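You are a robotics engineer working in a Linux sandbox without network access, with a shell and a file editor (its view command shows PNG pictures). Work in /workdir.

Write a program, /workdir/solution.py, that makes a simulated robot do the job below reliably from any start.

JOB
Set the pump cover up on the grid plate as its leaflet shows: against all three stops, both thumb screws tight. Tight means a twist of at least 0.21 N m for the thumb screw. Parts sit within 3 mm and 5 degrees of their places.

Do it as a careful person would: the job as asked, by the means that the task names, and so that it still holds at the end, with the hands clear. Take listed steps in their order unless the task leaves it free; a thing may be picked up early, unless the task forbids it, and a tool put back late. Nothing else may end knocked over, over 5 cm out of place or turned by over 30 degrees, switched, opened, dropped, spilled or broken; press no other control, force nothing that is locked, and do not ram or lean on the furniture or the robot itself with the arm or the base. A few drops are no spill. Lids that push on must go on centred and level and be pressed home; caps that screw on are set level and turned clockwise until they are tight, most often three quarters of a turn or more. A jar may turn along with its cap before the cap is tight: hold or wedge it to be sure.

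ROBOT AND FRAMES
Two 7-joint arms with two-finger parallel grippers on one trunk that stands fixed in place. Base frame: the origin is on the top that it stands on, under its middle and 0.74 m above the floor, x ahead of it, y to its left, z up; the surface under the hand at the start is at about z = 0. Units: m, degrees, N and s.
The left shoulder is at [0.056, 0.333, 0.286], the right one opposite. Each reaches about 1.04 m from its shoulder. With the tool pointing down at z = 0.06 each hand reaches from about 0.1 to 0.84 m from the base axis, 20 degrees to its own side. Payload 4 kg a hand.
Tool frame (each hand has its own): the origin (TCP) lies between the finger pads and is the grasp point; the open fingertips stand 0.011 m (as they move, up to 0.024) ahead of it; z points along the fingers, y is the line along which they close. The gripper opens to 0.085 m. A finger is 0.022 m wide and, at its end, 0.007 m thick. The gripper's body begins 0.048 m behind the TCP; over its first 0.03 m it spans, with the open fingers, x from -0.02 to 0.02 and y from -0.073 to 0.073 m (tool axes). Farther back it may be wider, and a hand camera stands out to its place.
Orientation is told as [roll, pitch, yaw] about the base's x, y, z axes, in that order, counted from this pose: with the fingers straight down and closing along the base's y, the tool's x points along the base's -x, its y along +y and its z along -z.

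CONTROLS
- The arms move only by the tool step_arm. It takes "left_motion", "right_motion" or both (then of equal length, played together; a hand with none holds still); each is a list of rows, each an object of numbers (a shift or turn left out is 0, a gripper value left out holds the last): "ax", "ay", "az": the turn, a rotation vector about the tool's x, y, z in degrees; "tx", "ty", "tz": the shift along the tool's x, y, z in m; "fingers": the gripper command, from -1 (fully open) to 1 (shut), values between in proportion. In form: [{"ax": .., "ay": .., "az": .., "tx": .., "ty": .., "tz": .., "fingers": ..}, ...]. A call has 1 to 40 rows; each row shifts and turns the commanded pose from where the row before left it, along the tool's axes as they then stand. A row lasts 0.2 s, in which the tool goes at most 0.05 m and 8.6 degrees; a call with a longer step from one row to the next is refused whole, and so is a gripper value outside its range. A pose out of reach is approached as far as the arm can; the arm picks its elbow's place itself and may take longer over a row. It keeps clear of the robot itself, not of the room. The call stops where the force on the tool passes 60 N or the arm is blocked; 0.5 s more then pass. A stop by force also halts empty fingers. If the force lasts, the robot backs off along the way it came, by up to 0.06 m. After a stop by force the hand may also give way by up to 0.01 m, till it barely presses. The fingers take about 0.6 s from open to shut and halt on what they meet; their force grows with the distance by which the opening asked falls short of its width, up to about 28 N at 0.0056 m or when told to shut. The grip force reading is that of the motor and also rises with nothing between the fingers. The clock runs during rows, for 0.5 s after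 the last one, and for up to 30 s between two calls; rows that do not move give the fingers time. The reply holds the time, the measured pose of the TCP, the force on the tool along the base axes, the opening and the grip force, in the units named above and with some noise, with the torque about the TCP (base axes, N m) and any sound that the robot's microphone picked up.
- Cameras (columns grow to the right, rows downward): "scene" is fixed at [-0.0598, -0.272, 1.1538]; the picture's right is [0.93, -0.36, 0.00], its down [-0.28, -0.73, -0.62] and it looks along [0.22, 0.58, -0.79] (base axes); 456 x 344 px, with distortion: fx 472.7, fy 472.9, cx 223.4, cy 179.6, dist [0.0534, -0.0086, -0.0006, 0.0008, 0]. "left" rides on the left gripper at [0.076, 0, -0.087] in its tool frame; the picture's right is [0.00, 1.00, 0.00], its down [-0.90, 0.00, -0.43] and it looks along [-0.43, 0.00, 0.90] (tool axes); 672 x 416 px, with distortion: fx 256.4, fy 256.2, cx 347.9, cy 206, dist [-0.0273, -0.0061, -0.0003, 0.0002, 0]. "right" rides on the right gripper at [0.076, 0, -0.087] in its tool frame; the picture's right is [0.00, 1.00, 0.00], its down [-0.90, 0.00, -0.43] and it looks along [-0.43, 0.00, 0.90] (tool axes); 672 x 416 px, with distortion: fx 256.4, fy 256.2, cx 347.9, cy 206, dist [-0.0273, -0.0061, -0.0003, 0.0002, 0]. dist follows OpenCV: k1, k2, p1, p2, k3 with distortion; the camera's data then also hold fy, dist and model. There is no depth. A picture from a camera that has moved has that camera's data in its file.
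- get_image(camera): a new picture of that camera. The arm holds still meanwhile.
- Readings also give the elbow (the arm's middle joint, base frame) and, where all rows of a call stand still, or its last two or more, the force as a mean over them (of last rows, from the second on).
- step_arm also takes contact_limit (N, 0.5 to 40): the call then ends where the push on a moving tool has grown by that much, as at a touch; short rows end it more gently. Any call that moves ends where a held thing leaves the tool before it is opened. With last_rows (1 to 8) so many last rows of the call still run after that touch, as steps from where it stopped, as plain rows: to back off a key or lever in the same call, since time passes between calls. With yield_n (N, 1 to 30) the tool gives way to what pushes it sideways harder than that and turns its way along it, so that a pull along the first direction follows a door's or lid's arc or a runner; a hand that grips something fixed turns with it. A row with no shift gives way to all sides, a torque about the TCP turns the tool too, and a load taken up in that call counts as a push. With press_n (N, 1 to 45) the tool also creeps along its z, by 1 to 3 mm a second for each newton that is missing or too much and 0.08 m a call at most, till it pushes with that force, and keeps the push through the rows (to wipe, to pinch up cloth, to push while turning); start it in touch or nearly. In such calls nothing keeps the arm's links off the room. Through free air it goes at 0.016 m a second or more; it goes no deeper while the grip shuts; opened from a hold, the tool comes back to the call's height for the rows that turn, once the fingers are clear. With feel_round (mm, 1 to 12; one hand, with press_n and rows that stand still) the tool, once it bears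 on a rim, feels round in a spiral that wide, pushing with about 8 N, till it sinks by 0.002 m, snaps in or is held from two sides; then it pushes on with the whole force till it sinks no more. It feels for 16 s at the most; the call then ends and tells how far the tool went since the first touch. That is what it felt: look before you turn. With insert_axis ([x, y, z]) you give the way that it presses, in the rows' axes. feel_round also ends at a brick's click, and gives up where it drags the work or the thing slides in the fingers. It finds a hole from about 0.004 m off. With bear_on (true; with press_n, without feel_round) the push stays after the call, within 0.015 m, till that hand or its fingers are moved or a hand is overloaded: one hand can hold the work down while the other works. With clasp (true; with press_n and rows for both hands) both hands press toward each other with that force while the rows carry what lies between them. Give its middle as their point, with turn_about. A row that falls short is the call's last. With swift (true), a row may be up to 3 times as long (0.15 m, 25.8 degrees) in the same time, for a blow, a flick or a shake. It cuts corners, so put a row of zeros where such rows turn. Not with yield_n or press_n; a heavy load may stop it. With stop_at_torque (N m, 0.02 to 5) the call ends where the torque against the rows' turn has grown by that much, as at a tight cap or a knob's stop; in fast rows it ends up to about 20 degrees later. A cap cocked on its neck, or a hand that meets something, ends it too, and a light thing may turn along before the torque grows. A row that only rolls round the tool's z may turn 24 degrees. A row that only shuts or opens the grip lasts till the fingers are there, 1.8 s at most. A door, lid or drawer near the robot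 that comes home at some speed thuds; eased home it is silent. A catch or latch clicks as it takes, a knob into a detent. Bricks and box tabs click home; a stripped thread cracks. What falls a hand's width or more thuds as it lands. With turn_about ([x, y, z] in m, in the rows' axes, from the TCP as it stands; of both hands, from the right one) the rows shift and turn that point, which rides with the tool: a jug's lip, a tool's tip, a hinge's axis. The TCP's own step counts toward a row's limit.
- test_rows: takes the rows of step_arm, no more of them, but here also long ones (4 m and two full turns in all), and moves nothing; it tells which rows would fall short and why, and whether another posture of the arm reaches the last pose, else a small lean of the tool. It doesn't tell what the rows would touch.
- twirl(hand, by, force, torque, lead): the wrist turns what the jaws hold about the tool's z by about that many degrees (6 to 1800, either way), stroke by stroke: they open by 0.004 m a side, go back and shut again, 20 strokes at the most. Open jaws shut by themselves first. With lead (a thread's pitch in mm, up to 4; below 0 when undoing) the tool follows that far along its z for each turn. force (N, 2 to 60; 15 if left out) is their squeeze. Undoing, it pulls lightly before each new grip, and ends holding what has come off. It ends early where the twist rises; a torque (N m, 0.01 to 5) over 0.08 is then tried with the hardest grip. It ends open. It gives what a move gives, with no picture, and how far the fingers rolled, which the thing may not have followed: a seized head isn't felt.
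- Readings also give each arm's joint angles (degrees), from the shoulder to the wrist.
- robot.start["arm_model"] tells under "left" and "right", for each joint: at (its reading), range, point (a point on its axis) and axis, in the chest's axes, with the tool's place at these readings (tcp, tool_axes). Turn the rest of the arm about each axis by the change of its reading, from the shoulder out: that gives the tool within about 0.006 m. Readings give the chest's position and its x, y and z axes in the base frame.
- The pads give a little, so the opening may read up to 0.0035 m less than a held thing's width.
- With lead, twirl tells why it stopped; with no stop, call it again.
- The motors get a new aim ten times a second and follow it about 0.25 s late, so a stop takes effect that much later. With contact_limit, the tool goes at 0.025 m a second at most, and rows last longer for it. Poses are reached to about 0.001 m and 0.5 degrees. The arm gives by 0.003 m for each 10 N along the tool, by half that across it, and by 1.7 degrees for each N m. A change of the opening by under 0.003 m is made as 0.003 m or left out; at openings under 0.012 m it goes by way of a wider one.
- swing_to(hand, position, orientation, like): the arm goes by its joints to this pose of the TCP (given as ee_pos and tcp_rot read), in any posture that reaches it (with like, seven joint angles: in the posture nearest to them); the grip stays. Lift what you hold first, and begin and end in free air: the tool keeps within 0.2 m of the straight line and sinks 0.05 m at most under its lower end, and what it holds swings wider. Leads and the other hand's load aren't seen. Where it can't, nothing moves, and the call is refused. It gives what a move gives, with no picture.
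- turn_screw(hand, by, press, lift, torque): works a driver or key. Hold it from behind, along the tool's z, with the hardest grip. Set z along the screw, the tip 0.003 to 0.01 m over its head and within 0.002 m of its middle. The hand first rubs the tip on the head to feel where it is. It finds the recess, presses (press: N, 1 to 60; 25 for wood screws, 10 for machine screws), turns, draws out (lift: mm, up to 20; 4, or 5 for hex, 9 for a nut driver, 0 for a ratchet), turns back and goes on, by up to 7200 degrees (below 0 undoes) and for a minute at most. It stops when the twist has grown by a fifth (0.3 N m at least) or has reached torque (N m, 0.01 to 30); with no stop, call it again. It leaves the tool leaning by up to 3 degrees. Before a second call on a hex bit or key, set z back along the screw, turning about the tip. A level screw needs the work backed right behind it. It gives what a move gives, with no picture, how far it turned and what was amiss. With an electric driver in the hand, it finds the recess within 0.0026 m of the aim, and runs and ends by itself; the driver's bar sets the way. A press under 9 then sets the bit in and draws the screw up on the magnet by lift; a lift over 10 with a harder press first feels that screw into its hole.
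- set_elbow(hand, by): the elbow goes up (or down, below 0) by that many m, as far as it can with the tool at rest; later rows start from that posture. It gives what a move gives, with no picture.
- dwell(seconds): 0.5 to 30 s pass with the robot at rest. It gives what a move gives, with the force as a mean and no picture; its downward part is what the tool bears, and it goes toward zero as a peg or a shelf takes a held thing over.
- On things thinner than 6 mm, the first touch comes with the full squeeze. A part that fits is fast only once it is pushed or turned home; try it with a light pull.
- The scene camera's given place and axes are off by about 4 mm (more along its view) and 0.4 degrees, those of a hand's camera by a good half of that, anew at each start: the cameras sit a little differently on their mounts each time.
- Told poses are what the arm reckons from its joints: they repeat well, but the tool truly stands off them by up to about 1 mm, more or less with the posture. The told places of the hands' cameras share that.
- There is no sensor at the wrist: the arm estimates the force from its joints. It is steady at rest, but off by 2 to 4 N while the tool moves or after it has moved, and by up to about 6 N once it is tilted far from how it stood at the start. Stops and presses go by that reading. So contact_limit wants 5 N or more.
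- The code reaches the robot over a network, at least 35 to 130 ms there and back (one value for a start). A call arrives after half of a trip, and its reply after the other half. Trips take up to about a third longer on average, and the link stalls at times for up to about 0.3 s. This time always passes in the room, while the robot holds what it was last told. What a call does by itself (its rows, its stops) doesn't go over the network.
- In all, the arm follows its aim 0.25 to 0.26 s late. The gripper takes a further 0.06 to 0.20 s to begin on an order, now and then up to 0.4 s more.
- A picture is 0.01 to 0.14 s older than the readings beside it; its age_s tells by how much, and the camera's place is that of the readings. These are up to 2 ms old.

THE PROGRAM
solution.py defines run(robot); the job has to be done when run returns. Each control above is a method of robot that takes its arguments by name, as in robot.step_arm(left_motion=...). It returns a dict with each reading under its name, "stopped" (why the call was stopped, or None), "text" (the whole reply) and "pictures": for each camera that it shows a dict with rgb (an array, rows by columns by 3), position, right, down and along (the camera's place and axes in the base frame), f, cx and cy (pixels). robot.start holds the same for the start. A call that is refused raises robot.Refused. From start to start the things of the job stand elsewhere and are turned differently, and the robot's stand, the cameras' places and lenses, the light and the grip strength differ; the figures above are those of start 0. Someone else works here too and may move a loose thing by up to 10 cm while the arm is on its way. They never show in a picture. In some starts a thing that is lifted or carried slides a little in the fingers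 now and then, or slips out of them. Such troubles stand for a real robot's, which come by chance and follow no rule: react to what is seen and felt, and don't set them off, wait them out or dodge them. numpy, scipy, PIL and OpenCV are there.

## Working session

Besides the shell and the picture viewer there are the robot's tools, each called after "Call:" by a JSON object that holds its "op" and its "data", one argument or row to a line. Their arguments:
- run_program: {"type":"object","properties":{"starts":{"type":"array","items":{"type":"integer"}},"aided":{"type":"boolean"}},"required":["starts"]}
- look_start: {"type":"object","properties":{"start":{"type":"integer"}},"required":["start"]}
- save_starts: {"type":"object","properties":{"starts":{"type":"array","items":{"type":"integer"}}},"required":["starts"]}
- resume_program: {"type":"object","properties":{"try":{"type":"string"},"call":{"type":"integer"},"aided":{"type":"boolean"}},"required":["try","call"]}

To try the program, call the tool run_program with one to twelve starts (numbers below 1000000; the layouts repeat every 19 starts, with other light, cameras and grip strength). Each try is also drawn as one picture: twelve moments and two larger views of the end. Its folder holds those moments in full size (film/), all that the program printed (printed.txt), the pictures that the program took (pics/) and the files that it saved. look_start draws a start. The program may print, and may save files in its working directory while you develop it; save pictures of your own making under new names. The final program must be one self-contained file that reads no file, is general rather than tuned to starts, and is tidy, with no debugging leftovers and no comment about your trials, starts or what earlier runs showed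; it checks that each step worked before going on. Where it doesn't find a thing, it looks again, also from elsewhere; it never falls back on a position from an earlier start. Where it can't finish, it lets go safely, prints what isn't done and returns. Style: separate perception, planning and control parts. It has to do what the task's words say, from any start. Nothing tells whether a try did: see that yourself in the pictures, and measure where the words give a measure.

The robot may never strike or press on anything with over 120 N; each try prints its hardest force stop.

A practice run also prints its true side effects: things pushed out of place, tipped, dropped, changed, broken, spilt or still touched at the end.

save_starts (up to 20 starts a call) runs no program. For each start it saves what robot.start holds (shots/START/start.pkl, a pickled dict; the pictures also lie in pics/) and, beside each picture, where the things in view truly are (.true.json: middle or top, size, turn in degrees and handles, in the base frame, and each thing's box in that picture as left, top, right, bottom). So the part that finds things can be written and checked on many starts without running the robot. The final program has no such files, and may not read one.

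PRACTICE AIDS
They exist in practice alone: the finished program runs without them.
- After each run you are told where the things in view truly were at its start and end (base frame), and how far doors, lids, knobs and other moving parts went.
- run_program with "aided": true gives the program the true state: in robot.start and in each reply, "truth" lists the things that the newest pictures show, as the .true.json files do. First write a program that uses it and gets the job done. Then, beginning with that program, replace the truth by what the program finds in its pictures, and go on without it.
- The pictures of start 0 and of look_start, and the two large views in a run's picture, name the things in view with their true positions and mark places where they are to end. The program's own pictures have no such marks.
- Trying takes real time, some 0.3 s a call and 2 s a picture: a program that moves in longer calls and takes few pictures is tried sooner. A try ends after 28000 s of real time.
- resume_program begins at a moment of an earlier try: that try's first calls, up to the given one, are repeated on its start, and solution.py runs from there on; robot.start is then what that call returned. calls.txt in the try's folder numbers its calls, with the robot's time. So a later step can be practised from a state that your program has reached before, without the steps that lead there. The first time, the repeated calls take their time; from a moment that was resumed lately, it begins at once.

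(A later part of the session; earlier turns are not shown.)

Call:
{"op": "run_program", "data": {
  "starts": [36,57,58,59,60,61,62,64,65,66,67,68]
}}

```text
start 36: the program ran to its end; ended at 1944 s after 750 calls; force stops 0; side effects: none; picture: runs/026_start36/film.png
truly, at the start (base frame, m): blue rest middle [0.449, 0.195, 0.017], turned -48.0 degrees; blue rest middle [0.161, 0.029, 0.01], turned 138.0 degrees; blue rest middle [0.127, 0.16, 0.017], turned 162.0 degrees; red stop middle [0.251, 0.266, 0.033], turned -91.0 degrees; red stop middle [0.425, 0.323, 0.026], turned -86.0 degrees; red stop middle [0.515, 0.19, 0.026], turned 16.0 degrees; cast pump cover middle [0.46, 0.094, 0.017], turned -89.0 degrees; green heel post middle [0.268, -0.063, 0.026], turned 76.0 degrees; target tower middle [0.367, -0.153, 0.041], turned 60.0 degrees; clamp strap middle [0.229, 0.39, 0.006], turned -157.0 degrees; green heel post middle [0.441, -0.119, 0.026], turned -51.0 degrees; target tower middle [0.452, -0.043, 0.041], turned -33.0 degrees; clamp strap middle [0.471, -0.133, 0.006], turned -55.0 degrees; thumb screw middle [0.315, -0.018, 0.035], turned 81.0 degrees; thumb screw middle [0.258, -0.198, 0.039], turned -106.0 degrees; rest and stop holder middle [0.313, 0.293, 0.01], turned -91.0 degrees
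truly, at the end (base frame, m): red stop middle [0.373, 0.1, 0.029], turned -92.0 degrees; red stop middle [0.343, 0.131, 0.029], turned -130.0 degrees; red stop middle [0.373, 0.04, 0.029], turned 32.0 degrees; cast pump cover middle [0.319, 0.072, 0.053], turned -90.0 degrees; green heel post middle [0.313, 0.16, 0.029], turned 1.0 degrees; target tower middle [0.373, -0.02, 0.044], turned 90.0 degrees; clamp strap middle [0.313, 0.134, 0.05], turned 91.0 degrees; green heel post middle [0.313, -0.02, 0.029], turned -35.0 degrees; target tower middle [0.373, 0.16, 0.044], turned -31.0 degrees; clamp strap middle [0.312, 0.006, 0.05], turned -89.0 degrees; thumb screw middle [0.313, 0.13, 0.045], turned 94.0 degrees; thumb screw middle [0.313, 0.01, 0.045], turned -123.0 degrees
The pump cover is set up.

start 57: the program ran to its end; ended at 1744 s after 628 calls; force stops 0; side effects: none; picture: runs/026_start57/film.png
truly, at the start (base frame, m): blue rest middle [0.146, 0.619, 0.017], turned 109.0 degrees; blue rest middle [0.469, 0.574, 0.017], turned -12.0 degrees; blue rest middle [0.399, 0.786, 0.017], turned 136.0 degrees; red stop middle [0.214, 0.66, 0.026], turned -32.0 degrees; red stop middle [0.26, 0.763, 0.008], turned 176.0 degrees; red stop middle [0.392, 0.614, 0.026], turned -149.0 degrees; cast pump cover middle [0.456, 0.456, 0.017], turned -57.0 degrees; green heel post middle [0.436, 0.172, 0.026], turned -46.0 degrees; target tower middle [0.238, 0.337, 0.041], turned -54.0 degrees; clamp strap middle [0.362, 0.334, 0.006], turned -16.0 degrees; green heel post middle [0.488, 0.193, 0.026], turned 88.0 degrees; target tower middle [0.219, 0.409, 0.041], turned -22.0 degrees; clamp strap middle [0.476, 0.654, 0.006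], turned -103.0 degrees; thumb screw middle [0.31, 0.261, 0.039], turned -101.0 degrees; thumb screw middle [0.299, 0.206, 0.039], turned -101.0 degrees; lamp ring middle [0.478, 0.095, 0.006], turned -90.0 degrees
truly, at the end (base frame, m): red stop middle [0.374, 0.5, 0.029], turned -79.0 degrees; red stop middle [0.373, 0.44, 0.029], turned -161.0 degrees; red stop middle [0.343, 0.531, 0.029], turned -167.0 degrees; cast pump cover middle [0.319, 0.472, 0.053], turned -91.0 degrees; green heel post middle [0.313, 0.56, 0.029], turned 59.0 degrees; target tower middle [0.373, 0.38, 0.044], turned -90.0 degrees; clamp strap middle [0.314, 0.534, 0.05], turned 91.0 degrees; green heel post middle [0.313, 0.38, 0.029], turned 79.0 degrees; target tower middle [0.373, 0.56, 0.044], turned -30.0 degrees; clamp strap middle [0.312, 0.406, 0.05], turned -87.0 degrees; thumb screw middle [0.313, 0.41, 0.045], turned -117.0 degrees; thumb screw middle [0.313, 0.53, 0.045], turned -111.0 degrees
Setback: the left hand was stopped: stopped in row 3 (left hand): the held thing left the tool; the commanded pose is now the measured one.
The pump cover is set up.

start 58: the program ran to its end; ended at 1629 s after 694 calls; force stops 0; side effects: none; picture: runs/026_start58/film.png
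truly, at the start (base frame, m): blue rest middle [0.286, 0.386, 0.017], turned 88.0 degrees; blue rest middle [0.154, 0.086, 0.017], turned -24.0 degrees; blue rest middle [0.277, 0.232, 0.017], turned 100.0 degrees; red stop middle [0.197, 0.121, 0.026], turned -165.0 degrees; red stop middle [0.124, 0.218, 0.026], turned -39.0 degrees; red stop middle [0.404, 0.195, 0.026], turned 102.0 degrees; cast pump cover middle [0.475, 0.07, 0.017], turned -90.0 degrees; green heel post middle [0.231, -0.085, 0.026], turned 37.0 degrees; target tower middle [0.164, -0.196, 0.041], turned -161.0 degrees; clamp strap middle [0.487, 0.206, 0.006], turned -36.0 degrees; green heel post middle [0.431, -0.006, 0.026], turned -115.0 degrees; target tower middle [0.433, -0.095, 0.041], turned -96.0 degrees; clamp strap middle [0.494, -0.161, 0.006], turned 139.0 degrees; thumb screw middle [0.29, -0.071, 0.01], turned 76.0 degrees; thumb screw middle [0.308, -0.22, 0.01], turned 145.0 degrees; rest and stop holder middle [0.323, 0.29, 0.01], turned -90.0 degrees
truly, at the end (base frame, m): blue rest middle [0.283, 0.1, 0.019], turned 148.0 degrees; red stop middle [0.373, 0.1, 0.029], turned -180.0 degrees; red stop middle [0.373, 0.04, 0.029], turned 7.0 degrees; red stop middle [0.343, 0.131, 0.029], turned 87.0 degrees; cast pump cover middle [0.319, 0.071, 0.053], turned -90.0 degrees; green heel post middle [0.313, -0.02, 0.029], turned 67.0 degrees; target tower middle [0.373, 0.16, 0.044], turned -90.0 degrees; clamp strap middle [0.314, 0.006, 0.05], turned -91.0 degrees; green heel post middle [0.313, 0.16, 0.029], turned -99.0 degrees; target tower middle [0.373, -0.02, 0.044], turned -91.0 degrees; clamp strap middle [0.313, 0.133, 0.05], turned 91.0 degrees; thumb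 screw middle [0.313, 0.13, 0.045], turned -74.0 degrees; thumb screw middle [0.313, 0.01, 0.045], turned -111.0 degrees
Setback: the right arm was stopped: stopped (right hand): the held thing left the tool; the commanded pose is now the measured one.
The pump cover is set up.

start 59: the program ran to its end; ended at 1647 s after 655 calls; force stops 0; side effects: none; picture: runs/026_start59/film.png
truly, at the start (base frame, m): blue rest middle [0.299, 0.755, 0.017], turned 143.0 degrees; blue rest middle [0.578, 0.691, 0.017], turned -109.0 degrees; blue rest middle [0.361, 0.741, 0.017], turned 50.0 degrees; red stop middle [0.169, 0.594, 0.008], turned 167.0 degrees; red stop middle [0.415, 0.766, 0.026], turned -36.0 degrees; red stop middle [0.429, 0.581, 0.026], turned 152.0 degrees; cast pump cover middle [0.467, 0.413, 0.017], turned -84.0 degrees; green heel post middle [0.162, 0.207, 0.026], turned -40.0 degrees; target tower middle [0.407, 0.271, 0.041], turned -175.0 degrees; clamp strap middle [0.475, 0.674, 0.006], turned 7.0 degrees; green heel post middle [0.184, 0.435, 0.026], turned 166.0 degrees; target tower middle [0.483, 0.324, 0.041], turned 104.0 degrees; clamp strap middle [0.498, 0.245, 0.006], turned 54.0 degrees; thumb screw middle [0.307, 0.31, 0.02], turned 171.0 degrees; thumb screw middle [0.293, 0.149, 0.039], turned -82.0 degrees; camera lens middle [0.323, 0.077, 0.021], turned -90.0 degrees
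truly, at the end (base frame, m): red stop middle [0.373, 0.39, 0.029], turned 7.0 degrees; red stop middle [0.374, 0.45, 0.029], turned 30.0 degrees; red stop middle [0.343, 0.48, 0.029], turned 137.0 degrees; cast pump cover middle [0.319, 0.421, 0.053], turned -91.0 degrees; green heel post middle [0.313, 0.33, 0.029], turned -99.0 degrees; target tower middle [0.373, 0.33, 0.044], turned -150.0 degrees; clamp strap middle [0.314, 0.484, 0.05], turned 92.0 degrees; green heel post middle [0.312, 0.51, 0.029], turned -117.0 degrees; target tower middle [0.373, 0.51, 0.044], turned 150.0 degrees; clamp strap middle [0.312, 0.356, 0.05], turned -89.0 degrees; thumb screw middle [0.313, 0.36, 0.045], turned -118.0 degrees; thumb screw middle [0.313, 0.48, 0.045], turned -33.0 degrees
Setback: the fingers do not hold the rest.
The pump cover is set up.

start 60: the program ran to its end; ended at 1325 s after 551 calls; force stops 0; side effects: none; picture: runs/026_start60/film.png
truly, at the start (base frame, m): blue rest middle [0.358, 0.2, 0.017], turned -170.0 degrees; blue rest middle [0.178, 0.366, 0.017], turned -1.0 degrees; blue rest middle [0.493, 0.26, 0.017], turned 35.0 degrees; red stop middle [0.202, 0.176, 0.026], turned 119.0 degrees; red stop middle [0.32, 0.399, 0.026], turned 91.0 degrees; red stop middle [0.395, 0.212, 0.026], turned 146.0 degrees; cast pump cover middle [0.485, 0.075, 0.017], turned -94.0 degrees; green heel post middle [0.195, -0.218, 0.026], turned -178.0 degrees; target tower middle [0.369, -0.073, 0.041], turned -32.0 degrees; clamp strap middle [0.468, 0.335, 0.006], turned 104.0 degrees; green heel post middle [0.42, -0.04, 0.026], turned -48.0 degrees; target tower middle [0.21, -0.079, 0.041], turned 159.0 degrees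; clamp strap middle [0.443, 0.189, 0.006], turned 72.0 degrees; thumb screw middle [0.323, -0.122, 0.039], turned -90.0 degrees; thumb screw middle [0.401, -0.243, 0.01], turned 5.0 degrees; rest and stop holder middle [0.323, 0.29, 0.01], turned -90.0 degrees
truly, at the end (base frame, m): red stop middle [0.374, 0.1, 0.029], turned 89.0 degrees; red stop middle [0.373, 0.04, 0.029], turned 60.0 degrees; red stop middle [0.343, 0.13, 0.029], turned 162.0 degrees; cast pump cover middle [0.319, 0.071, 0.053], turned -90.0 degrees; green heel post middle [0.313, -0.02, 0.029], turned -178.0 degrees; target tower middle [0.373, 0.16, 0.044], turned 30.0 degrees; clamp strap middle [0.312, 0.006, 0.05], turned -89.0 degrees; target tower middle [0.373, -0.02, 0.044], turned -150.0 degrees; clamp strap middle [0.313, 0.134, 0.05], turned 90.0 degrees; thumb screw middle [0.313, 0.13, 0.045], turned -96.0 degrees; thumb screw middle [0.313, 0.01, 0.045], turned 18.0 degrees
The pump cover is set up.

start 61: the program ran to its end; ended at 1457 s after 620 calls; force stops 0; side effects: none; picture: runs/026_start61/film.png
truly, at the start (base frame, m): blue rest middle [0.166, 0.12, 0.017], turned 129.0 degrees; blue rest middle [0.423, 0.378, 0.017], turned -6.0 degrees; blue rest middle [0.25, 0.192, 0.017], turned 116.0 degrees; red stop middle [0.136, 0.256, 0.026], turned 23.0 degrees; red stop middle [0.125, 0.209, 0.026], turned -167.0 degrees; red stop middle [0.429, 0.196, 0.026], turned -64.0 degrees; cast pump cover middle [0.467, -0.013, 0.017], turned 78.0 degrees; green heel post middle [0.343, 0.16, 0.029], turned -90.0 degrees; target tower middle [0.221, -0.045, 0.041], turned 44.0 degrees; clamp strap middle [0.489, 0.257, 0.006],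 turned 59.0 degrees; green heel post middle [0.109, -0.104, 0.026], turned -125.0 degrees; target tower middle [0.153, -0.038, 0.041], turned 68.0 degrees; clamp strap middle [0.117, -0.069, 0.006], turned 134.0 degrees; thumb screw middle [0.326, -0.061, 0.01], turned 100.0 degrees; thumb screw middle [0.346, -0.199, 0.039], turned -98.0 degrees; clamp holder middle [0.349, -0.171, 0.012], turned -98.0 degrees
truly, at the end (base frame, m): blue rest middle [0.283, 0.1, 0.019], turned 100.0 degrees; red stop middle [0.373, 0.04, 0.029], turned 8.0 degrees; red stop middle [0.373, 0.1, 0.029], turned 118.0 degrees; red stop middle [0.343, 0.131, 0.029], turned -63.0 degrees; cast pump cover middle [0.319, 0.071, 0.053], turned -90.0 degrees; green heel post middle [0.313, 0.16, 0.029], turned -46.0 degrees; target tower middle [0.373, 0.16, 0.044], turned 30.0 degrees; clamp strap middle [0.313, 0.134, 0.05], turned 90.0 degrees; green heel post middle [0.313, -0.02, 0.029], turned -111.0 degrees; target tower middle [0.373, -0.02, 0.044], turned 90.0 degrees; clamp strap middle [0.312, 0.006, 0.05], turned -88.0 degrees; thumb screw middle [0.313, 0.01, 0.045], turned 28.0 degrees; thumb screw middle [0.313, 0.13, 0.045], turned -105.0 degrees
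Setback: the right hand did not get there.
Setback: the right hand did not get there.
Setback: a thumb screw did not stay where it was put.
The pump cover is set up.

start 62: the program ran to its end; ended at 1529 s after 647 calls; force stops 0; side effects: none; picture: runs/026_start62/film.png
truly, at the start (base frame, m): blue rest middle [0.488, 0.201, 0.017], turned 10.0 degrees; blue rest middle [0.334, 0.409, 0.017], turned 58.0 degrees; blue rest middle [0.206, 0.236, 0.017], turned 6.0 degrees; red stop middle [0.111, 0.142, 0.026], turned 127.0 degrees; red stop middle [0.219, 0.376, 0.026], turned 155.0 degrees; red stop middle [0.364, 0.211, 0.026], turned 157.0 degrees; cast pump cover middle [0.473, 0.064, 0.017], turned -88.0 degrees; green heel post middle [0.484, -0.133, 0.026], turned -51.0 degrees; target tower middle [0.402, -0.255, 0.041], turned -115.0 degrees; clamp strap middle [0.446, 0.248, 0.006], turned -82.0 degrees; green heel post middle [0.162, -0.25, 0.026], turned 175.0 degrees; target tower middle [0.47, -0.049, 0.041], turned -19.0 degrees; clamp strap middle [0.156, 0.081, 0.006], turned -147.0 degrees; thumb screw middle [0.298, -0.066, 0.01], turned 130.0 degrees; thumb screw middle [0.146, -0.147, 0.01], turned -167.0 degrees; rest and stop holder middle [0.323, 0.29, 0.01], turned -90.0 degrees
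truly, at the end (base frame, m): blue rest middle [0.343, 0.1, 0.019], turned 10.0 degrees; blue rest middle [0.313, 0.04, 0.019], turned 71.0 degrees; blue rest middle [0.283, 0.1, 0.019], turned -24.0 degrees; red stop middle [0.373, 0.1, 0.029], turned 80.0 degrees; red stop middle [0.373, 0.04, 0.029], turned 110.0 degrees; red stop middle [0.343, 0.131, 0.029], turned 143.0 degrees; cast pump cover middle [0.318, 0.072, 0.053], turned -90.0 degrees; green heel post middle [0.313, 0.16, 0.029], turned -6.0 degrees; target tower middle [0.373, -0.02, 0.044], turned 90.0 degrees; clamp strap middle [0.313, 0.006, 0.05], turned -90.0 degrees; green heel post middle [0.313, -0.02, 0.029], turned -155.0 degrees; target tower middle [0.373, 0.16, 0.044], turned -30.0 degrees; clamp strap middle [0.313, 0.134, 0.05], turned 90.0 degrees; thumb screw middle [0.313, 0.13, 0.045], turned -99.0 degrees; thumb screw middle [0.313, 0.01, 0.045], turned -102.0 degrees
Setback: the left hand did not get there.
Setback: a tower was not lifted.
The pump cover is set up.

start 64: the program ran to its end; ended at 1418 s after 599 calls; force stops 0; side effects: none; picture: runs/026_start64/film.png
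truly, at the start (base frame, m): blue rest middle [0.277, 0.69, 0.017], turned -179.0 degrees; blue rest middle [0.13, 0.459, 0.017], turned -164.0 degrees; blue rest middle [0.116, 0.681, 0.017], turned -111.0 degrees; red stop middle [0.163, 0.578, 0.026], turned 118.0 degrees; red stop middle [0.376, 0.672, 0.026], turned 46.0 degrees; red stop middle [0.456, 0.529, 0.026], turned 56.0 degrees; cast pump cover middle [0.477, 0.4, 0.017], turned -88.0 degrees; green heel post middle [0.26, 0.067, 0.026], turned 111.0 degrees; target tower middle [0.218, 0.161, 0.041], turned 178.0 degrees; clamp strap middle [0.495, 0.667, 0.006], turned -35.0 degrees; green heel post middle [0.431, 0.158, 0.026], turned 122.0 degrees; target tower middle [0.238, 0.245, 0.041], turned -155.0 degrees; clamp strap middle [0.478, 0.217, 0.006], turned -154.0 degrees; thumb screw middle [0.35, 0.252, 0.019], turned -22.0 degrees; thumb screw middle [0.323, 0.122, 0.039], turned -90.0 degrees; camera lens middle [0.323, 0.027, 0.021], turned -90.0 degrees
truly, at the end (base frame, m): red stop middle [0.374, 0.4, 0.029], turned 57.0 degrees; red stop middle [0.373, 0.34, 0.029], turned -29.0 degrees; red stop middle [0.343, 0.431, 0.029], turned 41.0 degrees; cast pump cover middle [0.319, 0.372, 0.053], turned -91.0 degrees; green heel post middle [0.313, 0.28, 0.029], turned -171.0 degrees; target tower middle [0.373, 0.28, 0.044], turned 90.0 degrees; clamp strap middle [0.313, 0.306, 0.05], turned -90.0 degrees; green heel post middle [0.313, 0.46, 0.029], turned -134.0 degrees; target tower middle [0.373, 0.46, 0.044], turned -90.0 degrees; clamp strap middle [0.313, 0.434, 0.05], turned 90.0 degrees; thumb screw middle [0.313, 0.31, 0.045], turned -157.0 degrees; thumb screw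 middle [0.313, 0.43, 0.045], turned -103.0 degrees
Setback: the thumb screw is not in the fingers as it should be.
The pump cover is set up.

start 65: the program ran to its end; ended at 1878 s after 718 calls; force stops 0; side effects: none; picture: runs/026_start65/film.png
truly, at the start (base frame, m): blue rest middle [0.107, 0.106, 0.017], turned 67.0 degrees; blue rest middle [0.098, 0.204, 0.017], turned -144.0 degrees; blue rest middle [0.201, 0.317, 0.017], turned -110.0 degrees; red stop middle [0.261, 0.212, 0.008], turned -2.0 degrees; red stop middle [0.387, 0.398, 0.026], turned 53.0 degrees; red stop middle [0.435, 0.213, 0.026], turned 74.0 degrees; cast pump cover middle [0.486, 0.109, 0.017], turned 94.0 degrees; green heel post middle [0.204, 0.103, 0.026], turned -125.0 degrees; target tower middle [0.499, -0.051, 0.017], turned 145.0 degrees; clamp strap middle [0.476, 0.288, 0.006], turned 135.0 degrees; green heel post middle [0.223, -0.102, 0.026], turned 109.0 degrees; target tower middle [0.453, -0.206, 0.041], turned 17.0 degrees; clamp strap middle [0.481, -0.025, 0.006], turned -73.0 degrees; thumb screw middle [0.362, -0.055, 0.01], turned -150.0 degrees; thumb screw middle [0.32, -0.221, 0.01], turned -4.0 degrees; set-up leaflet middle [0.653, 0.074, 0.133], turned -90.0 degrees
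truly, at the end (base frame, m): blue rest middle [0.283, 0.1, 0.019], turned -54.0 degrees; red stop middle [0.373, 0.04, 0.029], turned 17.0 degrees; red stop middle [0.374, 0.1, 0.029], turned 100.0 degrees; red stop middle [0.343, 0.13, 0.029], turned 59.0 degrees; cast pump cover middle [0.319, 0.071, 0.053], turned -91.0 degrees; green heel post middle [0.313, -0.019, 0.029], turned -170.0 degrees; target tower middle [0.373, -0.02, 0.044], turned -150.0 degrees; clamp strap middle [0.313, 0.134, 0.05], turned 92.0 degrees; green heel post middle [0.313, 0.16, 0.029], turned 140.0 degrees; target tower middle [0.373, 0.16, 0.044], turned 90.0 degrees; clamp strap middle [0.313, 0.007, 0.05], turned -91.0 degrees; thumb screw middle [0.313, 0.13, 0.045], turned -111.0 degrees; thumb screw middle [0.313, 0.01, 0.045], turned 154.0 degrees
The pump cover is set up.

start 66: the program ran to its end; ended at 1839 s after 749 calls; force stops 0; side effects: none; picture: runs/026_start66/film.png
truly, at the start (base frame, m): blue rest middle [0.446, 0.687, 0.017], turned -130.0 degrees; blue rest middle [0.233, 0.724, 0.01], turned 7.0 degrees; blue rest middle [0.141, 0.427, 0.017], turned 103.0 degrees; red stop middle [0.185, 0.567, 0.026], turned 17.0 degrees; red stop middle [0.288, 0.683, 0.033], turned -83.0 degrees; red stop middle [0.33, 0.553, 0.026], turned 174.0 degrees; cast pump cover middle [0.427, 0.434, 0.017], turned -95.0 degrees; green heel post middle [0.356, 0.552, 0.009], turned 159.0 degrees; target tower middle [0.175, 0.211, 0.041], turned -92.0 degrees; clamp strap middle [0.434, 0.604, 0.006], turned -29.0 degrees; green heel post middle [0.413, 0.326, 0.026], turned 50.0 degrees; target tower middle [0.145, 0.347, 0.041],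 turned -23.0 degrees; clamp strap middle [0.405, 0.157, 0.006], turned 83.0 degrees; thumb screw middle [0.206, 0.27, 0.01], turned 116.0 degrees; thumb screw middle [0.262, 0.131, 0.01], turned 148.0 degrees; camera lens middle [0.273, 0.015, 0.021], turned -90.0 degrees
truly, at the end (base frame, m): red stop middle [0.323, 0.39, 0.029], turned -29.0 degrees; red stop middle [0.323, 0.45, 0.029], turned -127.0 degrees; red stop middle [0.293, 0.481, 0.029], turned 160.0 degrees; cast pump cover middle [0.269, 0.421, 0.053], turned -90.0 degrees; green heel post middle [0.263, 0.33, 0.029], turned -27.0 degrees; target tower middle [0.323, 0.51, 0.044], turned -89.0 degrees; clamp strap middle [0.264, 0.356, 0.05], turned -93.0 degrees; green heel post middle [0.263, 0.51, 0.029], turned 35.0 degrees; target tower middle [0.323, 0.33, 0.044], turned 30.0 degrees; clamp strap middle [0.263, 0.484, 0.05], turned 90.0 degrees; thumb screw middle [0.263, 0.36, 0.045], turned -66.0 degrees; thumb screw middle [0.263, 0.48, 0.045], turned -64.0 degrees
Setback: the fingers do not hold the rest.
Setback: a heel post did not stay where it was put.
The pump cover is set up.

start 67: the program ran to its end; ended at 1882 s after 782 calls; force stops 0; side effects: none; picture: runs/026_start67/film.png
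truly, at the start (base frame, m): blue rest middle [0.442, 0.316, 0.017], turned 62.0 degrees; blue rest middle [0.396, 0.363, 0.017], turned -37.0 degrees; blue rest middle [0.074, 0.232, 0.017], turned 170.0 degrees; red stop middle [0.18, 0.195, 0.026], turned 36.0 degrees; red stop middle [0.267, 0.318, 0.033], turned -90.0 degrees; red stop middle [0.433, 0.207, 0.026], turned -161.0 degrees; cast pump cover middle [0.454, 0.061, 0.017], turned 167.0 degrees; green heel post middle [0.386, -0.064, 0.026], turned -106.0 degrees; target tower middle [0.445, -0.102, 0.041], turned 30.0 degrees; clamp strap middle [0.272, 0.4, 0.006], turned -93.0 degrees; green heel post middle [0.183, 0.027, 0.026], turned 1.0 degrees; target tower middle [0.468, 0.156, 0.041], turned -134.0 degrees; clamp strap middle [0.1, -0.01, 0.006], turned 161.0 degrees; thumb screw middle [0.253, -0.09, 0.01], turned -110.0 degrees; thumb screw middle [0.259, -0.222, 0.026], turned -33.0 degrees; set-up leaflet middle [0.632, 0.082, 0.133], turned -90.0 degrees
truly, at the end (base frame, m): blue rest middle [0.283, 0.1, 0.019], turned 31.0 degrees; red stop middle [0.373, 0.04, 0.029], turned 7.0 degrees; red stop middle [0.343, 0.13, 0.029], turned -165.0 degrees; red stop middle [0.374, 0.1, 0.029], turned -161.0 degrees; cast pump cover middle [0.319, 0.071, 0.053], turned -90.0 degrees; green heel post middle [0.313, 0.16, 0.029], turned -121.0 degrees; target tower middle [0.373, 0.16, 0.044], turned 31.0 degrees; clamp strap middle [0.313, 0.134, 0.05], turned 89.0 degrees; green heel post middle [0.313, -0.02, 0.029], turned -29.0 degrees; target tower middle [0.373, -0.02, 0.044], turned -150.0 degrees; clamp strap middle [0.313, 0.007, 0.05], turned -90.0 degrees; thumb screw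 middle [0.313, 0.13, 0.045], turned -35.0 degrees; thumb screw middle [0.313, 0.01, 0.045], turned -128.0 degrees
Setback: a thumb screw did not go into its place.
Setback: a thumb screw did not go into its place.
The pump cover is set up.

start 68: the program ran to its end; ended at 2492 s after 949 calls; force stops 0; side effects: none; picture: runs/026_start68/film.png
truly, at the start (base frame, m): blue rest middle [0.288, 0.432, 0.017], turned -32.0 degrees; blue rest middle [0.069, 0.424, 0.017], turned -86.0 degrees; blue rest middle [0.126, 0.178, 0.017], turned -154.0 degrees; red stop middle [0.073, 0.222, 0.026], turned 16.0 degrees; red stop middle [0.25, 0.415, 0.008], turned -179.0 degrees; red stop middle [0.225, 0.27, 0.026], turned 55.0 degrees; cast pump cover middle [0.42, 0.128, 0.017], turned -82.0 degrees; green heel post middle [0.395, -0.088, 0.026], turned 28.0 degrees; target tower middle [0.214, -0.007, 0.041], turned 17.0 degrees; clamp strap middle [0.418, 0.332, 0.006], turned 158.0 degrees; green heel post middle [0.376, -0.039, 0.026], turned -39.0 degrees; target tower middle [0.153, -0.088, 0.041], turned -145.0 degrees; clamp strap middle [0.443, 0.238, 0.006], turned 172.0 degrees; thumb screw middle [0.267, -0.042, 0.01], turned -103.0 degrees; thumb screw middle [0.273, -0.128, 0.039], turned -90.0 degrees; set-up leaflet middle [0.594, 0.076, 0.133], turned -90.0 degrees
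truly, at the end (base frame, m): blue rest middle [0.233, 0.15, 0.019], turned -3.0 degrees; red stop middle [0.323, 0.15, 0.029], turned -34.0 degrees; red stop middle [0.323, 0.09, 0.029], turned 40.0 degrees; red stop middle [0.293, 0.18, 0.029], turned 36.0 degrees; cast pump cover middle [0.269, 0.121, 0.053], turned -90.0 degrees; green heel post middle [0.263, 0.03, 0.029], turned 68.0 degrees; target tower middle [0.323, 0.03, 0.044], turned 30.0 degrees; clamp strap middle [0.263, 0.056, 0.05], turned -91.0 degrees; green heel post middle [0.263, 0.21, 0.029], turned -9.0 degrees; target tower middle [0.323, 0.21, 0.044], turned -90.0 degrees; clamp strap middle [0.263, 0.184, 0.05], turned 90.0 degrees; thumb screw middle [0.263, 0.06, 0.045], turned 126.0 degrees; thumb screw middle [0.263, 0.18, 0.045], turned -124.0 degrees
Setback: the right hand did not get there.
Setback: the hand met something on its way to a rest.
Setback: a thumb screw did not stay where it was put.
The pump cover is set up.
```

```bash
cd /workdir; grep NOTE runs/026*/trace.txt | cut -c1-250 | head -20; sort -k2 -n mem.log | tail -2; tail -70 mem.log | awk '{print $2}' | sort -n | tail -1; cat tr.sh; for s in 61 62 68; do echo == $s; grep -n -B7 -A2 "did not get there" runs/026_start$s/trace.txt | cut -c1-260; done
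```

```text
runs/026_start58/trace.txt:NOTE 219 ['heard: thud']
08:04:22 3654 329 5.77 428184 python3.13 414016 python3.13 304512 python3.13 299048 python3.13
08:08:23 3749 234 6.27 507460 python3.13 323216 python3.13 311956 python3.13 298660 python3.13
3016
#!/bin/bash
# brief trace: only the unusual lines
grep -v '^  #' runs/$1/trace.txt | grep -vE 'TEXT|^\[identify.*\] (0\.[7-9]|1\.)[0-9]* T[0-9]* d\[-?[01]\.[0-9], -?[01]\.[0-9], -?[012]\.|^\[in_hand.*\] d\[-?0\.[0-9], -?0\.[0-9], -?[01]\.|^\[release.*d\[-?[01]\.[0-9], -?[01]\.|^\[calib|^\[sighted.*cost [0-5]\.|PRINT Not|^\[bearing' | sed -E 's/rest\[[^ ]* //g; s/ at hole//; s/ T0;/;/g; s/, /,/g; s/^\[towards [0-9.]*s\]/ >/' | awk -v w=${2:-200} '/^== CK/{ck=$3; next} /^\[take_stock/{n++; if(n>1){sub(/holders;.*missing/,"holders missing")} else {print; next}} /^ >/{printf "%s", ck} {print substr($0,1,w)}'
== 61
183-  #150 swing r t329     -> [158.5, 240.9, 146.6] [12.2, 5.1, 69.9] F[0.0, 1.0, 2.0] o31.5
184-  #150 swing_to REFUSED it found no way there; nothing moved
185-  #151 swing r t330     -> [140.3, 226.6, 143.7] [6.1, 2.6, 72.1] F[-1.0, 1.0, 3.0] o31.5
186-  #151 swing_to REFUSED it found no way there; nothing moved
187-  #151 swing_to REFUSED it found no way there; nothing moved
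188-  #152 step_ r t331 1 [10.1, 4.8, 0.9]   -> [136.0, 222.9, 143.4] [4.5, 2.0, 72.9] F[-1.0, 3.0, 3.0] o31.5
189-  #153 step_ r t332 1 [5.1, 1.6, 0.4]   -> [136.9, 222.2, 143.4] [4.5, 2.0, 72.9] F[-1.0, 3.0, 2.0] o31.5
190:PRINT Setback: the right hand did not get there.
191-== CK 153 stop at hole (-1, 2)
192-[towards 7.0s] r stop (-0.139,-0.187) T0 -> (-1, 2) w16 lean -15/-15 gap 8.0/5.8 cost 2.8
--
235-  #187 step_ r t401 28 [0.0, 0.0, 80.0]  {'contact_limit': 7.0} -> [135.7, 255.8, 44.0] [-0.1, -14.9, 90.0] F[1.0, 1.0, 1.0] o31.5
236-  #188 step_ r t402 1 [0.0, 0.0, 0.0] [1.0]  -> [135.6, 255.7, 43.8] [-0.1, -14.9, 90.0] F[1.0, 1.0, 1.0] o16.0
237-  #189 img right
238-[in_hand 0.1s] d[-0.2, 0.2, -0.1] r[0.0, 0.1, -0.0] like 0.94 agree 0.99
239-  #190 step_ r t404 9 [-7.8, 0.0, -29.0]  {'contact_limit': 16.0} -> [136.2, 256.7, 74.0] [-0.1, -14.9, 90.0] F[0.0, 0.0, 0.0] o16.0
240-  #191 step_ r t406 3 [-23.0, -0.5, -83.4]   -> [135.9, 256.6, 148.1] [-0.1, -14.9, 90.0] F[0.0, 0.0, 0.0] o16.0
241-  #192 step_ r t406 1 [-3.3, -0.3, -11.9]   -> [136.2, 256.6, 147.3] [-0.1, -14.9, 90.0] F[0.0, 0.0, 0.0] o16.0
242:PRINT Setback: the right hand did not get there.
243-  #193 step_ r t407 1 [-3.3, -0.0, -12.5]   -> [136.2, 256.7, 148.2] [-0.1, -14.9, 90.0] F[0.0, 2.0, -2.0] o16.0
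244-  #194 step_ r t408 1 [-3.0, -0.0, -11.6]   -> [136.2, 256.7, 148.1] [-0.1, -14.9, 90.0] F[0.0, 2.0, -2.0] o16.0
== 62
275-  #220 swing_to REFUSED it found no way there; nothing moved
276-  #221 swing l t447     -> [170.6, -198.0, 142.2] [1.8, 8.7, -59.0] F[1.0, 1.0, 1.0] o33.5
277-  #221 swing_to REFUSED it found no way there; nothing moved
278-  #222 swing l t448     -> [163.1, -223.6, 140.2] [0.3, 4.7, -75.8] F[-1.0, 1.0, 1.0] o33.5
279-  #222 swing_to REFUSED it found no way there; nothing moved
280-  #223 step_ l t449 3 [-27.7, -6.7, -4.9]   -> [162.8, -226.2, 140.7] [0.3, 4.7, -76.8] F[0.0, 0.0, 1.0] o33.5
281-  #224 step_ l t450 2 [-25.4, -5.7, -4.7]   -> [162.9, -226.3, 140.8] [0.3, 4.7, -76.8] F[0.0, 0.0, 1.0] o33.5
282:PRINT Setback: the left hand did not get there.
283-== CK 224 heel post at hole (3, 0)
284-[towards 2.0s] l heel post (0.320,-0.150) T0 -> (3, 0) w18 lean -15/-15 gap 8.0/8.0 cost 2.7
== 68
95-  #83 img right
96-  #84 step_ r t217 1 [0.0, 0.0, 0.0] [0.16]  -> [270.9, 420.5, 141.4] [-9.5, -22.3, 97.6] F[1.0, -1.0, 1.0] o35.6
97-  #85 step_ r t217 1 [-1.8, -0.8, -4.4]   -> [270.9, 420.6, 146.0] [-9.5, -22.3, 97.6] F[1.0, -1.0, -0.0] o35.6
98-  #86 swing r t219     -> [258.6, 418.1, 138.7] [-2.9, -24.3, 111.9] F[1.0, 1.0, 0.0] o35.6
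99-  #87 swing r t221     -> [311.6, 392.0, 141.2] [-0.2, -29.9, 120.2] F[0.0, 2.0, 2.0] o35.6
100-  #88 step_ r t222 1 [14.8, 0.0, 25.7]   -> [311.9, 392.5, 114.1] [-0.4, -30.1, 120.2] F[-0.0, -1.0, 2.0] o35.6
101-  #89 step_ r t223 1 [1.4, 0.7, 2.0]   -> [311.0, 391.8, 108.6] [0.4, -29.7, 119.9] F[-1.0, 1.0, 2.0] o35.6
102:PRINT Setback: the right hand did not get there.
103-== CK 89 rest at hole (-1, -1)
104-[towards 4.7s] r rest (-0.313,0.026) T0 -> (-1, -1) w20 lean -30/-30 gap 8.0/8.0 cost 3.2
```

```bash
cd /workdir && sed -n 240,262p runs/026_start61/trace.txt | cut -c1-260; echo; grep -n -B12 -A3 "met something" runs/026_start68/trace.txt | cut -c1-260; grep -h TEXT runs/026_start61/trace.txt runs/026_start62/trace.txt runs/026_start68/trace.txt | cut -c1-330 | sort | uniq -c | sort -rn | head -20
```

```text
  #191 step_ r t406 3 [-23.0, -0.5, -83.4]   -> [135.9, 256.6, 148.1] [-0.1, -14.9, 90.0] F[0.0, 0.0, 0.0] o16.0
  #192 step_ r t406 1 [-3.3, -0.3, -11.9]   -> [136.2, 256.6, 147.3] [-0.1, -14.9, 90.0] F[0.0, 0.0, 0.0] o16.0
PRINT Setback: the right hand did not get there.
  #193 step_ r t407 1 [-3.3, -0.0, -12.5]   -> [136.2, 256.7, 148.2] [-0.1, -14.9, 90.0] F[0.0, 2.0, -2.0] o16.0
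  #194 step_ r t408 1 [-3.0, -0.0, -11.6]   -> [136.2, 256.7, 148.1] [-0.1, -14.9, 90.0] F[0.0, 2.0, -2.0] o16.0
  #195 step_ r t416 39 [27.6, 0.2, 103.6]  {'contact_limit': 7.0} -> [136.6, 256.4, 43.9] [-0.1, -14.9, 90.0] F[-2.0, 0.0, 2.0] o16.0 STOP stopped in row 39 (right hand): the force on the tool changed by as much as was asked; the commanded pose now lies on the
  #196 step_ r t417 1 [0.0, 0.0, 0.0] [0.25]  -> [136.6, 256.3, 43.8] [-0.1, -14.9, 90.0] F[-2.0, 0.0, 2.0] o31.5
  #197 step_ r t419 6 [0.0, 0.0, -80.0]   -> [136.2, 235.7, 121.2] [-0.1, -15.0, 90.0] F[0.0, 1.0, 0.0] o31.5
  #198 step_ r t420 1 [-5.5, 0.2, -21.2]   -> [136.4, 234.9, 143.3] [-0.1, -14.9, 90.0] F[-1.0, 1.0, 2.0] o31.5
  #199 swing r t422     -> [168.1, 251.5, 147.9] [14.2, -16.1, 83.8] F[-0.0, -1.0, 1.0] o31.5
  #200 img right
  #201 swing r t426     -> [190.7, 269.6, 181.3] [13.0, -22.8, 150.9] F[1.0, 0.0, 1.0] o31.5
  #202 img right
  #203 swing r t432     -> [474.6, 303.6, 156.7] [28.2, -43.7, 54.2] F[-3.0, 3.0, -1.0] o31.5
  #204 swing r t437     -> [130.0, 217.0, 147.5] [14.9, -25.2, 26.5] F[-2.0, 1.0, 0.0] o31.5
  #205 img right
[search_near 0.7s]  post [-90, 31, 15] T0;  post [174, -203, 12] T0; cover [82, 157, -8] T0; strap [138, -195, -10] T0; strap [-187, 176, -10] T0; screw [142, -9, -1] T80; screw [269, 33, 49] T0; tower [108, -159, 44] T0; tower [114, -91, 45] T0; stop [-187, -
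== CK 205 stop at hole (1, 2)
[towards 3.1s] r stop (-0.187,-0.175) T0 -> (1, 2) w16 lean -30/-30 gap 8.0/8.0 cost 2.6
  #206 swing r t443     -> [167.7, 225.9, 264.6] [19.4, -43.9, 21.3] F[-4.0, 1.0, -2.0] o31.5
  #207 swing r t448     -> [167.1, 194.5, 147.5] [30.7, -24.3, 38.5] F[-3.0, 2.0, 1.0] o31.5
  #208 img right
  #209 step_ r t449 1 [0.0, 0.0, 0.0] [0.25]  -> [167.1, 194.5, 147.4] [30.7, -24.3, 38.5] F[-3.0, 2.0, 1.0] o31.5

158-  #132 step_ l t356 1 [0.0, 0.0, 0.0] [0.28]  -> [145.3, 412.9, 157.7] [29.6, -14.9, 86.5] F[1.0, -1.0, -0.0] o30.4
159-  #133 swing l t360     -> [135.7, 425.0, 138.6] [0.2, -45.1, -180.0] F[-1.0, -2.0, -1.0] o30.4
160-  #134 step_ l t361 2 [29.8, -0.0, 29.8]   -> [134.9, 424.4, 96.7] [0.3, -45.3, 179.9] F[1.0, 0.0, -1.0] o30.4
161-  #135 img left
162-[identify 0.6s] 0.79 T0 d[1.7, -0.0, 1.3] r[0.0, -0.0, 10.9]
163-[sighted 5.7s] l rest (-0.305,-0.192) T0 -> (-3, -2) w20 lean -45/-45 gap 5.5/8.0 cost 10.6
164-  #136 step_ l t365 1 [0.0, 0.0, 0.0] [0.28]  -> [135.1, 424.3, 97.0] [0.3, -45.1, 179.9] F[1.0, -0.0, -1.0] o30.4
165-  #137 step_ l t366 1 [0.3, 0.0, -2.2]   -> [137.3, 424.7, 98.1] [0.3, -45.1, 179.9] F[-1.0, -1.0, -2.0] o30.4
166-  #138 step_ l t372 27 [-0.0, 0.0, 80.0]  {'contact_limit': 7.0} -> [88.4, 424.2, 48.2] [0.3, -45.1, 179.9] F[1.0, -1.0, -0.0] o30.4
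167-  #139 step_ l t372 1 [0.0, 0.0, 0.0] [0.28]  -> [88.4, 424.2, 48.2] [0.3, -45.1, 179.9] F[1.0, -1.0, -0.0] o30.4
168-  #140 step_ l t374 6 [-0.0, 0.0, -80.0]   -> [144.7, 424.2, 104.9] [0.2, -45.0, 179.9] F[-1.0, -1.0, -4.0] o30.4
169-  #141 step_ l t375 1 [-0.2, -0.2, 9.9]   -> [137.2, 425.2, 98.3] [0.1, -45.1, -179.9] F[1.0, 1.0, -2.0] o30.4
170:PRINT Setback: the hand met something on its way to a rest.
171-  #142 step_ l t377 2 [-29.2, -0.8, -28.7]   -> [136.9, 425.2, 138.6] [-0.2, -45.0, -179.8] F[-0.0, -2.0, -4.0] o30.4
172-  #143 swing l t380     -> [168.1, 431.0, 168.0] [28.1, -22.7, 117.4] F[-1.0, -1.0, -2.0] o30.4
173-  #144 img left
      1      TEXT  | rip_force: 0.1 right_joint angles: [62.9, 42.2, 2.9, 87.3, -2.5, 50.7, -59.3] right_elbow: [0.194, -0.0812, 0.598] chest position: [0.0, -0.0001, 0.2857] chest axes: [[1.0, 0.0, 0.0], [0.0, 1.0, 0.0], [0.0, 0.0, 1.0]] fingers rolled: 120.0 strokes: 2
      1      TEXT  | rip_force: 0.1 right_joint angles: [62.5, 41.9, 2.3, 87.3, -1.8, 50.7, -59.9] right_elbow: [0.1939, -0.083, 0.599] chest position: [0.0, -0.0001, 0.2857] chest axes: [[1.0, 0.0, 0.0], [0.0, 1.0, 0.0], [0.0, 0.0, 1.0]] fingers rolled: 120.0 strokes: 2
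      1      TEXT  | rip_force: 0.1 right_joint angles: [62.2, 41.9, 1.6, 87.3, -1.2, 50.8, -60.1] right_elbow: [0.196, -0.084, 0.5991] chest position: [0.0, -0.0001, 0.2857] chest axes: [[1.0, 0.0, 0.0], [0.0, 1.0, 0.0], [0.0, 0.0, 1.0]] fingers rolled: 120.0 strokes: 2
      1      TEXT  | rip_force: 0.1 right_joint angles: [58.7, 42.1, -4.0, 87.2, 3.4, 50.8, -33.6] right_elbow: [0.2109, -0.092, 0.5988] chest position: [0.0001, 0.0, 0.2858] chest axes: [[1.0, 0.0, 0.0], [0.0, 1.0, 0.0], [0.0, 0.0, 1.0]] fingers rolled: 120.0 strokes: 2
      1      TEXT  | rip_force: 0.0 right_joint angles: [62.2, 41.9, 1.8, 87.4, -1.6, 50.6, -59.6] right_elbow: [0.1961, -0.084, 0.599] chest position: [0.0, -0.0001, 0.2857] chest axes: [[1.0, 0.0, 0.0], [0.0, 1.0, 0.0], [0.0, 0.0, 1.0]] fingers rolled: 120.0 strokes: 2
      1      TEXT  | rip_force: 0.0 right_joint angles: [61.9, 42.0, 1.0, 87.0, -0.5, 51.1, -60.9] right_elbow: [0.197, -0.0838, 0.599] chest position: [0.0, -0.0001, 0.2857] chest axes: [[1.0, 0.0, 0.0], [0.0, 1.0, 0.0], [0.0, 0.0, 1.0]] fingers rolled: 120.0 strokes: 2
      1      TEXT  | rip_force: 0.0 right_joint angles: [61.7, 41.9, 1.2, 87.1, -1.1, 51.1, -60.2] right_elbow: [0.198, -0.085, 0.5991] chest position: [0.0, -0.0001, 0.2857] chest axes: [[1.0, 0.0, 0.0], [0.0, 1.0, 0.0], [0.0, 0.0, 1.0]] fingers rolled: 120.0 strokes: 2
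      1      TEXT  | rip_force: 0.0 right_joint angles: [59.3, 42.0, -3.1, 86.8, 2.9, 51.4, -33.3] right_elbow: [0.2081, -0.0909, 0.599] chest position: [0.0001, 0.0, 0.2858] chest axes: [[1.0, 0.0, 0.0], [0.0, 1.0, 0.0], [0.0, 0.0, 1.0]] fingers rolled: 120.0 strokes: 2
      1      TEXT  | rip_force: 0.0 right_joint angles: [58.4, 42.2, -4.1, 87.1, 3.2, 50.9, -33.5] right_elbow: [0.212, -0.0922, 0.5981] chest position: [0.0001, 0.0, 0.2858] chest axes: [[1.0, 0.0, 0.0], [0.0, 1.0, 0.0], [0.0, 0.0, 1.0]] fingers rolled: 120.0 strokes: 2
      1      TEXT  | rip_force: 0.0 right_joint angles: [53.9, 32.2, 1.0, 108.4, -0.7, 39.3, -52.3] right_elbow: [0.197, -0.152, 0.6419] chest position: [0.0001, 0.0, 0.2858] chest axes: [[1.0, 0.0, 0.0], [0.0, 1.0, 0.0], [0.0, 0.0, 1.0]] fingers rolled: 120.0 strokes: 2
      1      TEXT  | rip_force: 0.0 right_joint angles: [53.7, 32.2, 0.7, 108.4, -0.8, 39.4, -52.2] right_elbow: [0.1971, -0.153, 0.642] chest position: [0.0001, 0.0, 0.2858] chest axes: [[1.0, 0.0, 0.0], [0.0, 1.0, 0.0], [0.0, 0.0, 1.0]] fingers rolled: 120.0 strokes: 2
      1      TEXT  | rce: 0.1 right_joint angles: [74.3, 44.9, 10.7, 81.9, -9.2, 54.2, -90.9] right_elbow: [0.146, -0.0449, 0.5829] chest position: [-0.0001, -0.0002, 0.2856] chest axes: [[1.0, 0.0, 0.0], [0.0, 1.0, 0.0], [0.0, 0.0, 1.0]] fingers rolled: 120.0 strokes: 2
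      1      TEXT  | rce: 0.1 right_joint angles: [73.9, 44.8, 10.2, 81.6, -8.8, 54.6, -91.2] right_elbow: [0.148, -0.0459, 0.5831] chest position: [-0.0001, -0.0002, 0.2856] chest axes: [[1.0, 0.0, 0.0], [0.0, 1.0, 0.0], [0.0, 0.0, 1.0]] fingers rolled: 120.0 strokes: 2
      1      TEXT  | rce: 0.1 right_joint angles: [73.9, 44.5, 9.9, 82.3, -8.5, 53.8, -91.7] right_elbow: [0.1469, -0.0477, 0.5849] chest position: [-0.0001, -0.0002, 0.2856] chest axes: [[1.0, 0.0, 0.0], [0.0, 1.0, 0.0], [0.0, 0.0, 1.0]] fingers rolled: 120.0 strokes: 2
      1      TEXT  | rce: 0.1 right_joint angles: [55.0, 47.8, -23.9, 80.7, 21.0, 56.3, 36.3] right_elbow: [0.243, -0.0789, 0.5701] chest position: [-0.0001, -0.0002, 0.2856] chest axes: [[1.0, 0.0, 0.0], [0.0, 1.0, 0.0], [0.0, 0.0, 1.0]] fingers rolled: 120.0 strokes: 2
      1      TEXT  | rce: 0.1 right_joint angles: [53.4, 48.0, -26.9, 81.3, 23.7, 56.1, 34.3] right_elbow: [0.2498, -0.084, 0.5688] chest position: [-0.0001, -0.0002, 0.2856] chest axes: [[1.0, 0.0, 0.0], [0.0, 1.0, 0.0], [0.0, 0.0, 1.0]] fingers rolled: 120.0 strokes: 2
      1      TEXT  | rce: 0.0 right_joint angles: [74.3, 44.8, 10.8, 82.0, -9.4, 54.1, -91.4] right_elbow: [0.146, -0.0449, 0.5841] chest position: [-0.0001, -0.0002, 0.2856] chest axes: [[1.0, 0.0, 0.0], [0.0, 1.0, 0.0], [0.0, 0.0, 1.0]] fingers rolled: 120.0 strokes: 2
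      1      TEXT  | rce: 0.0 right_joint angles: [51.3, 49.2, -31.5, 80.9, 28.1, 57.9, 61.1] right_elbow: [0.2619, -0.087, 0.564] chest position: [-0.0001, -0.0002, 0.2856] chest axes: [[1.0, 0.0, 0.0], [0.0, 1.0, 0.0], [0.0, 0.0, 1.0]] fingers rolled: -120.0 strokes: 2
      1      TEXT  | p_force: 0.1 right_joint angles: [62.7, 42.0, 2.6, 87.4, -2.0, 50.6, -59.3] right_elbow: [0.1939, -0.0819, 0.5979] chest position: [0.0, -0.0001, 0.2857] chest axes: [[1.0, 0.0, 0.0], [0.0, 1.0, 0.0], [0.0, 0.0, 1.0]] fingers rolled: 120.0 strokes: 2
      1      TEXT  | p_force: 0.1 right_joint angles: [53.2, 32.1, 0.3, 108.4, -0.5, 39.5, -52.3] right_elbow: [0.1979, -0.1541, 0.6421] chest position: [0.0001, 0.0, 0.2858] chest axes: [[1.0, 0.0, 0.0], [0.0, 1.0, 0.0], [0.0, 0.0, 1.0]] fingers rolled: 120.0 strokes: 2
```

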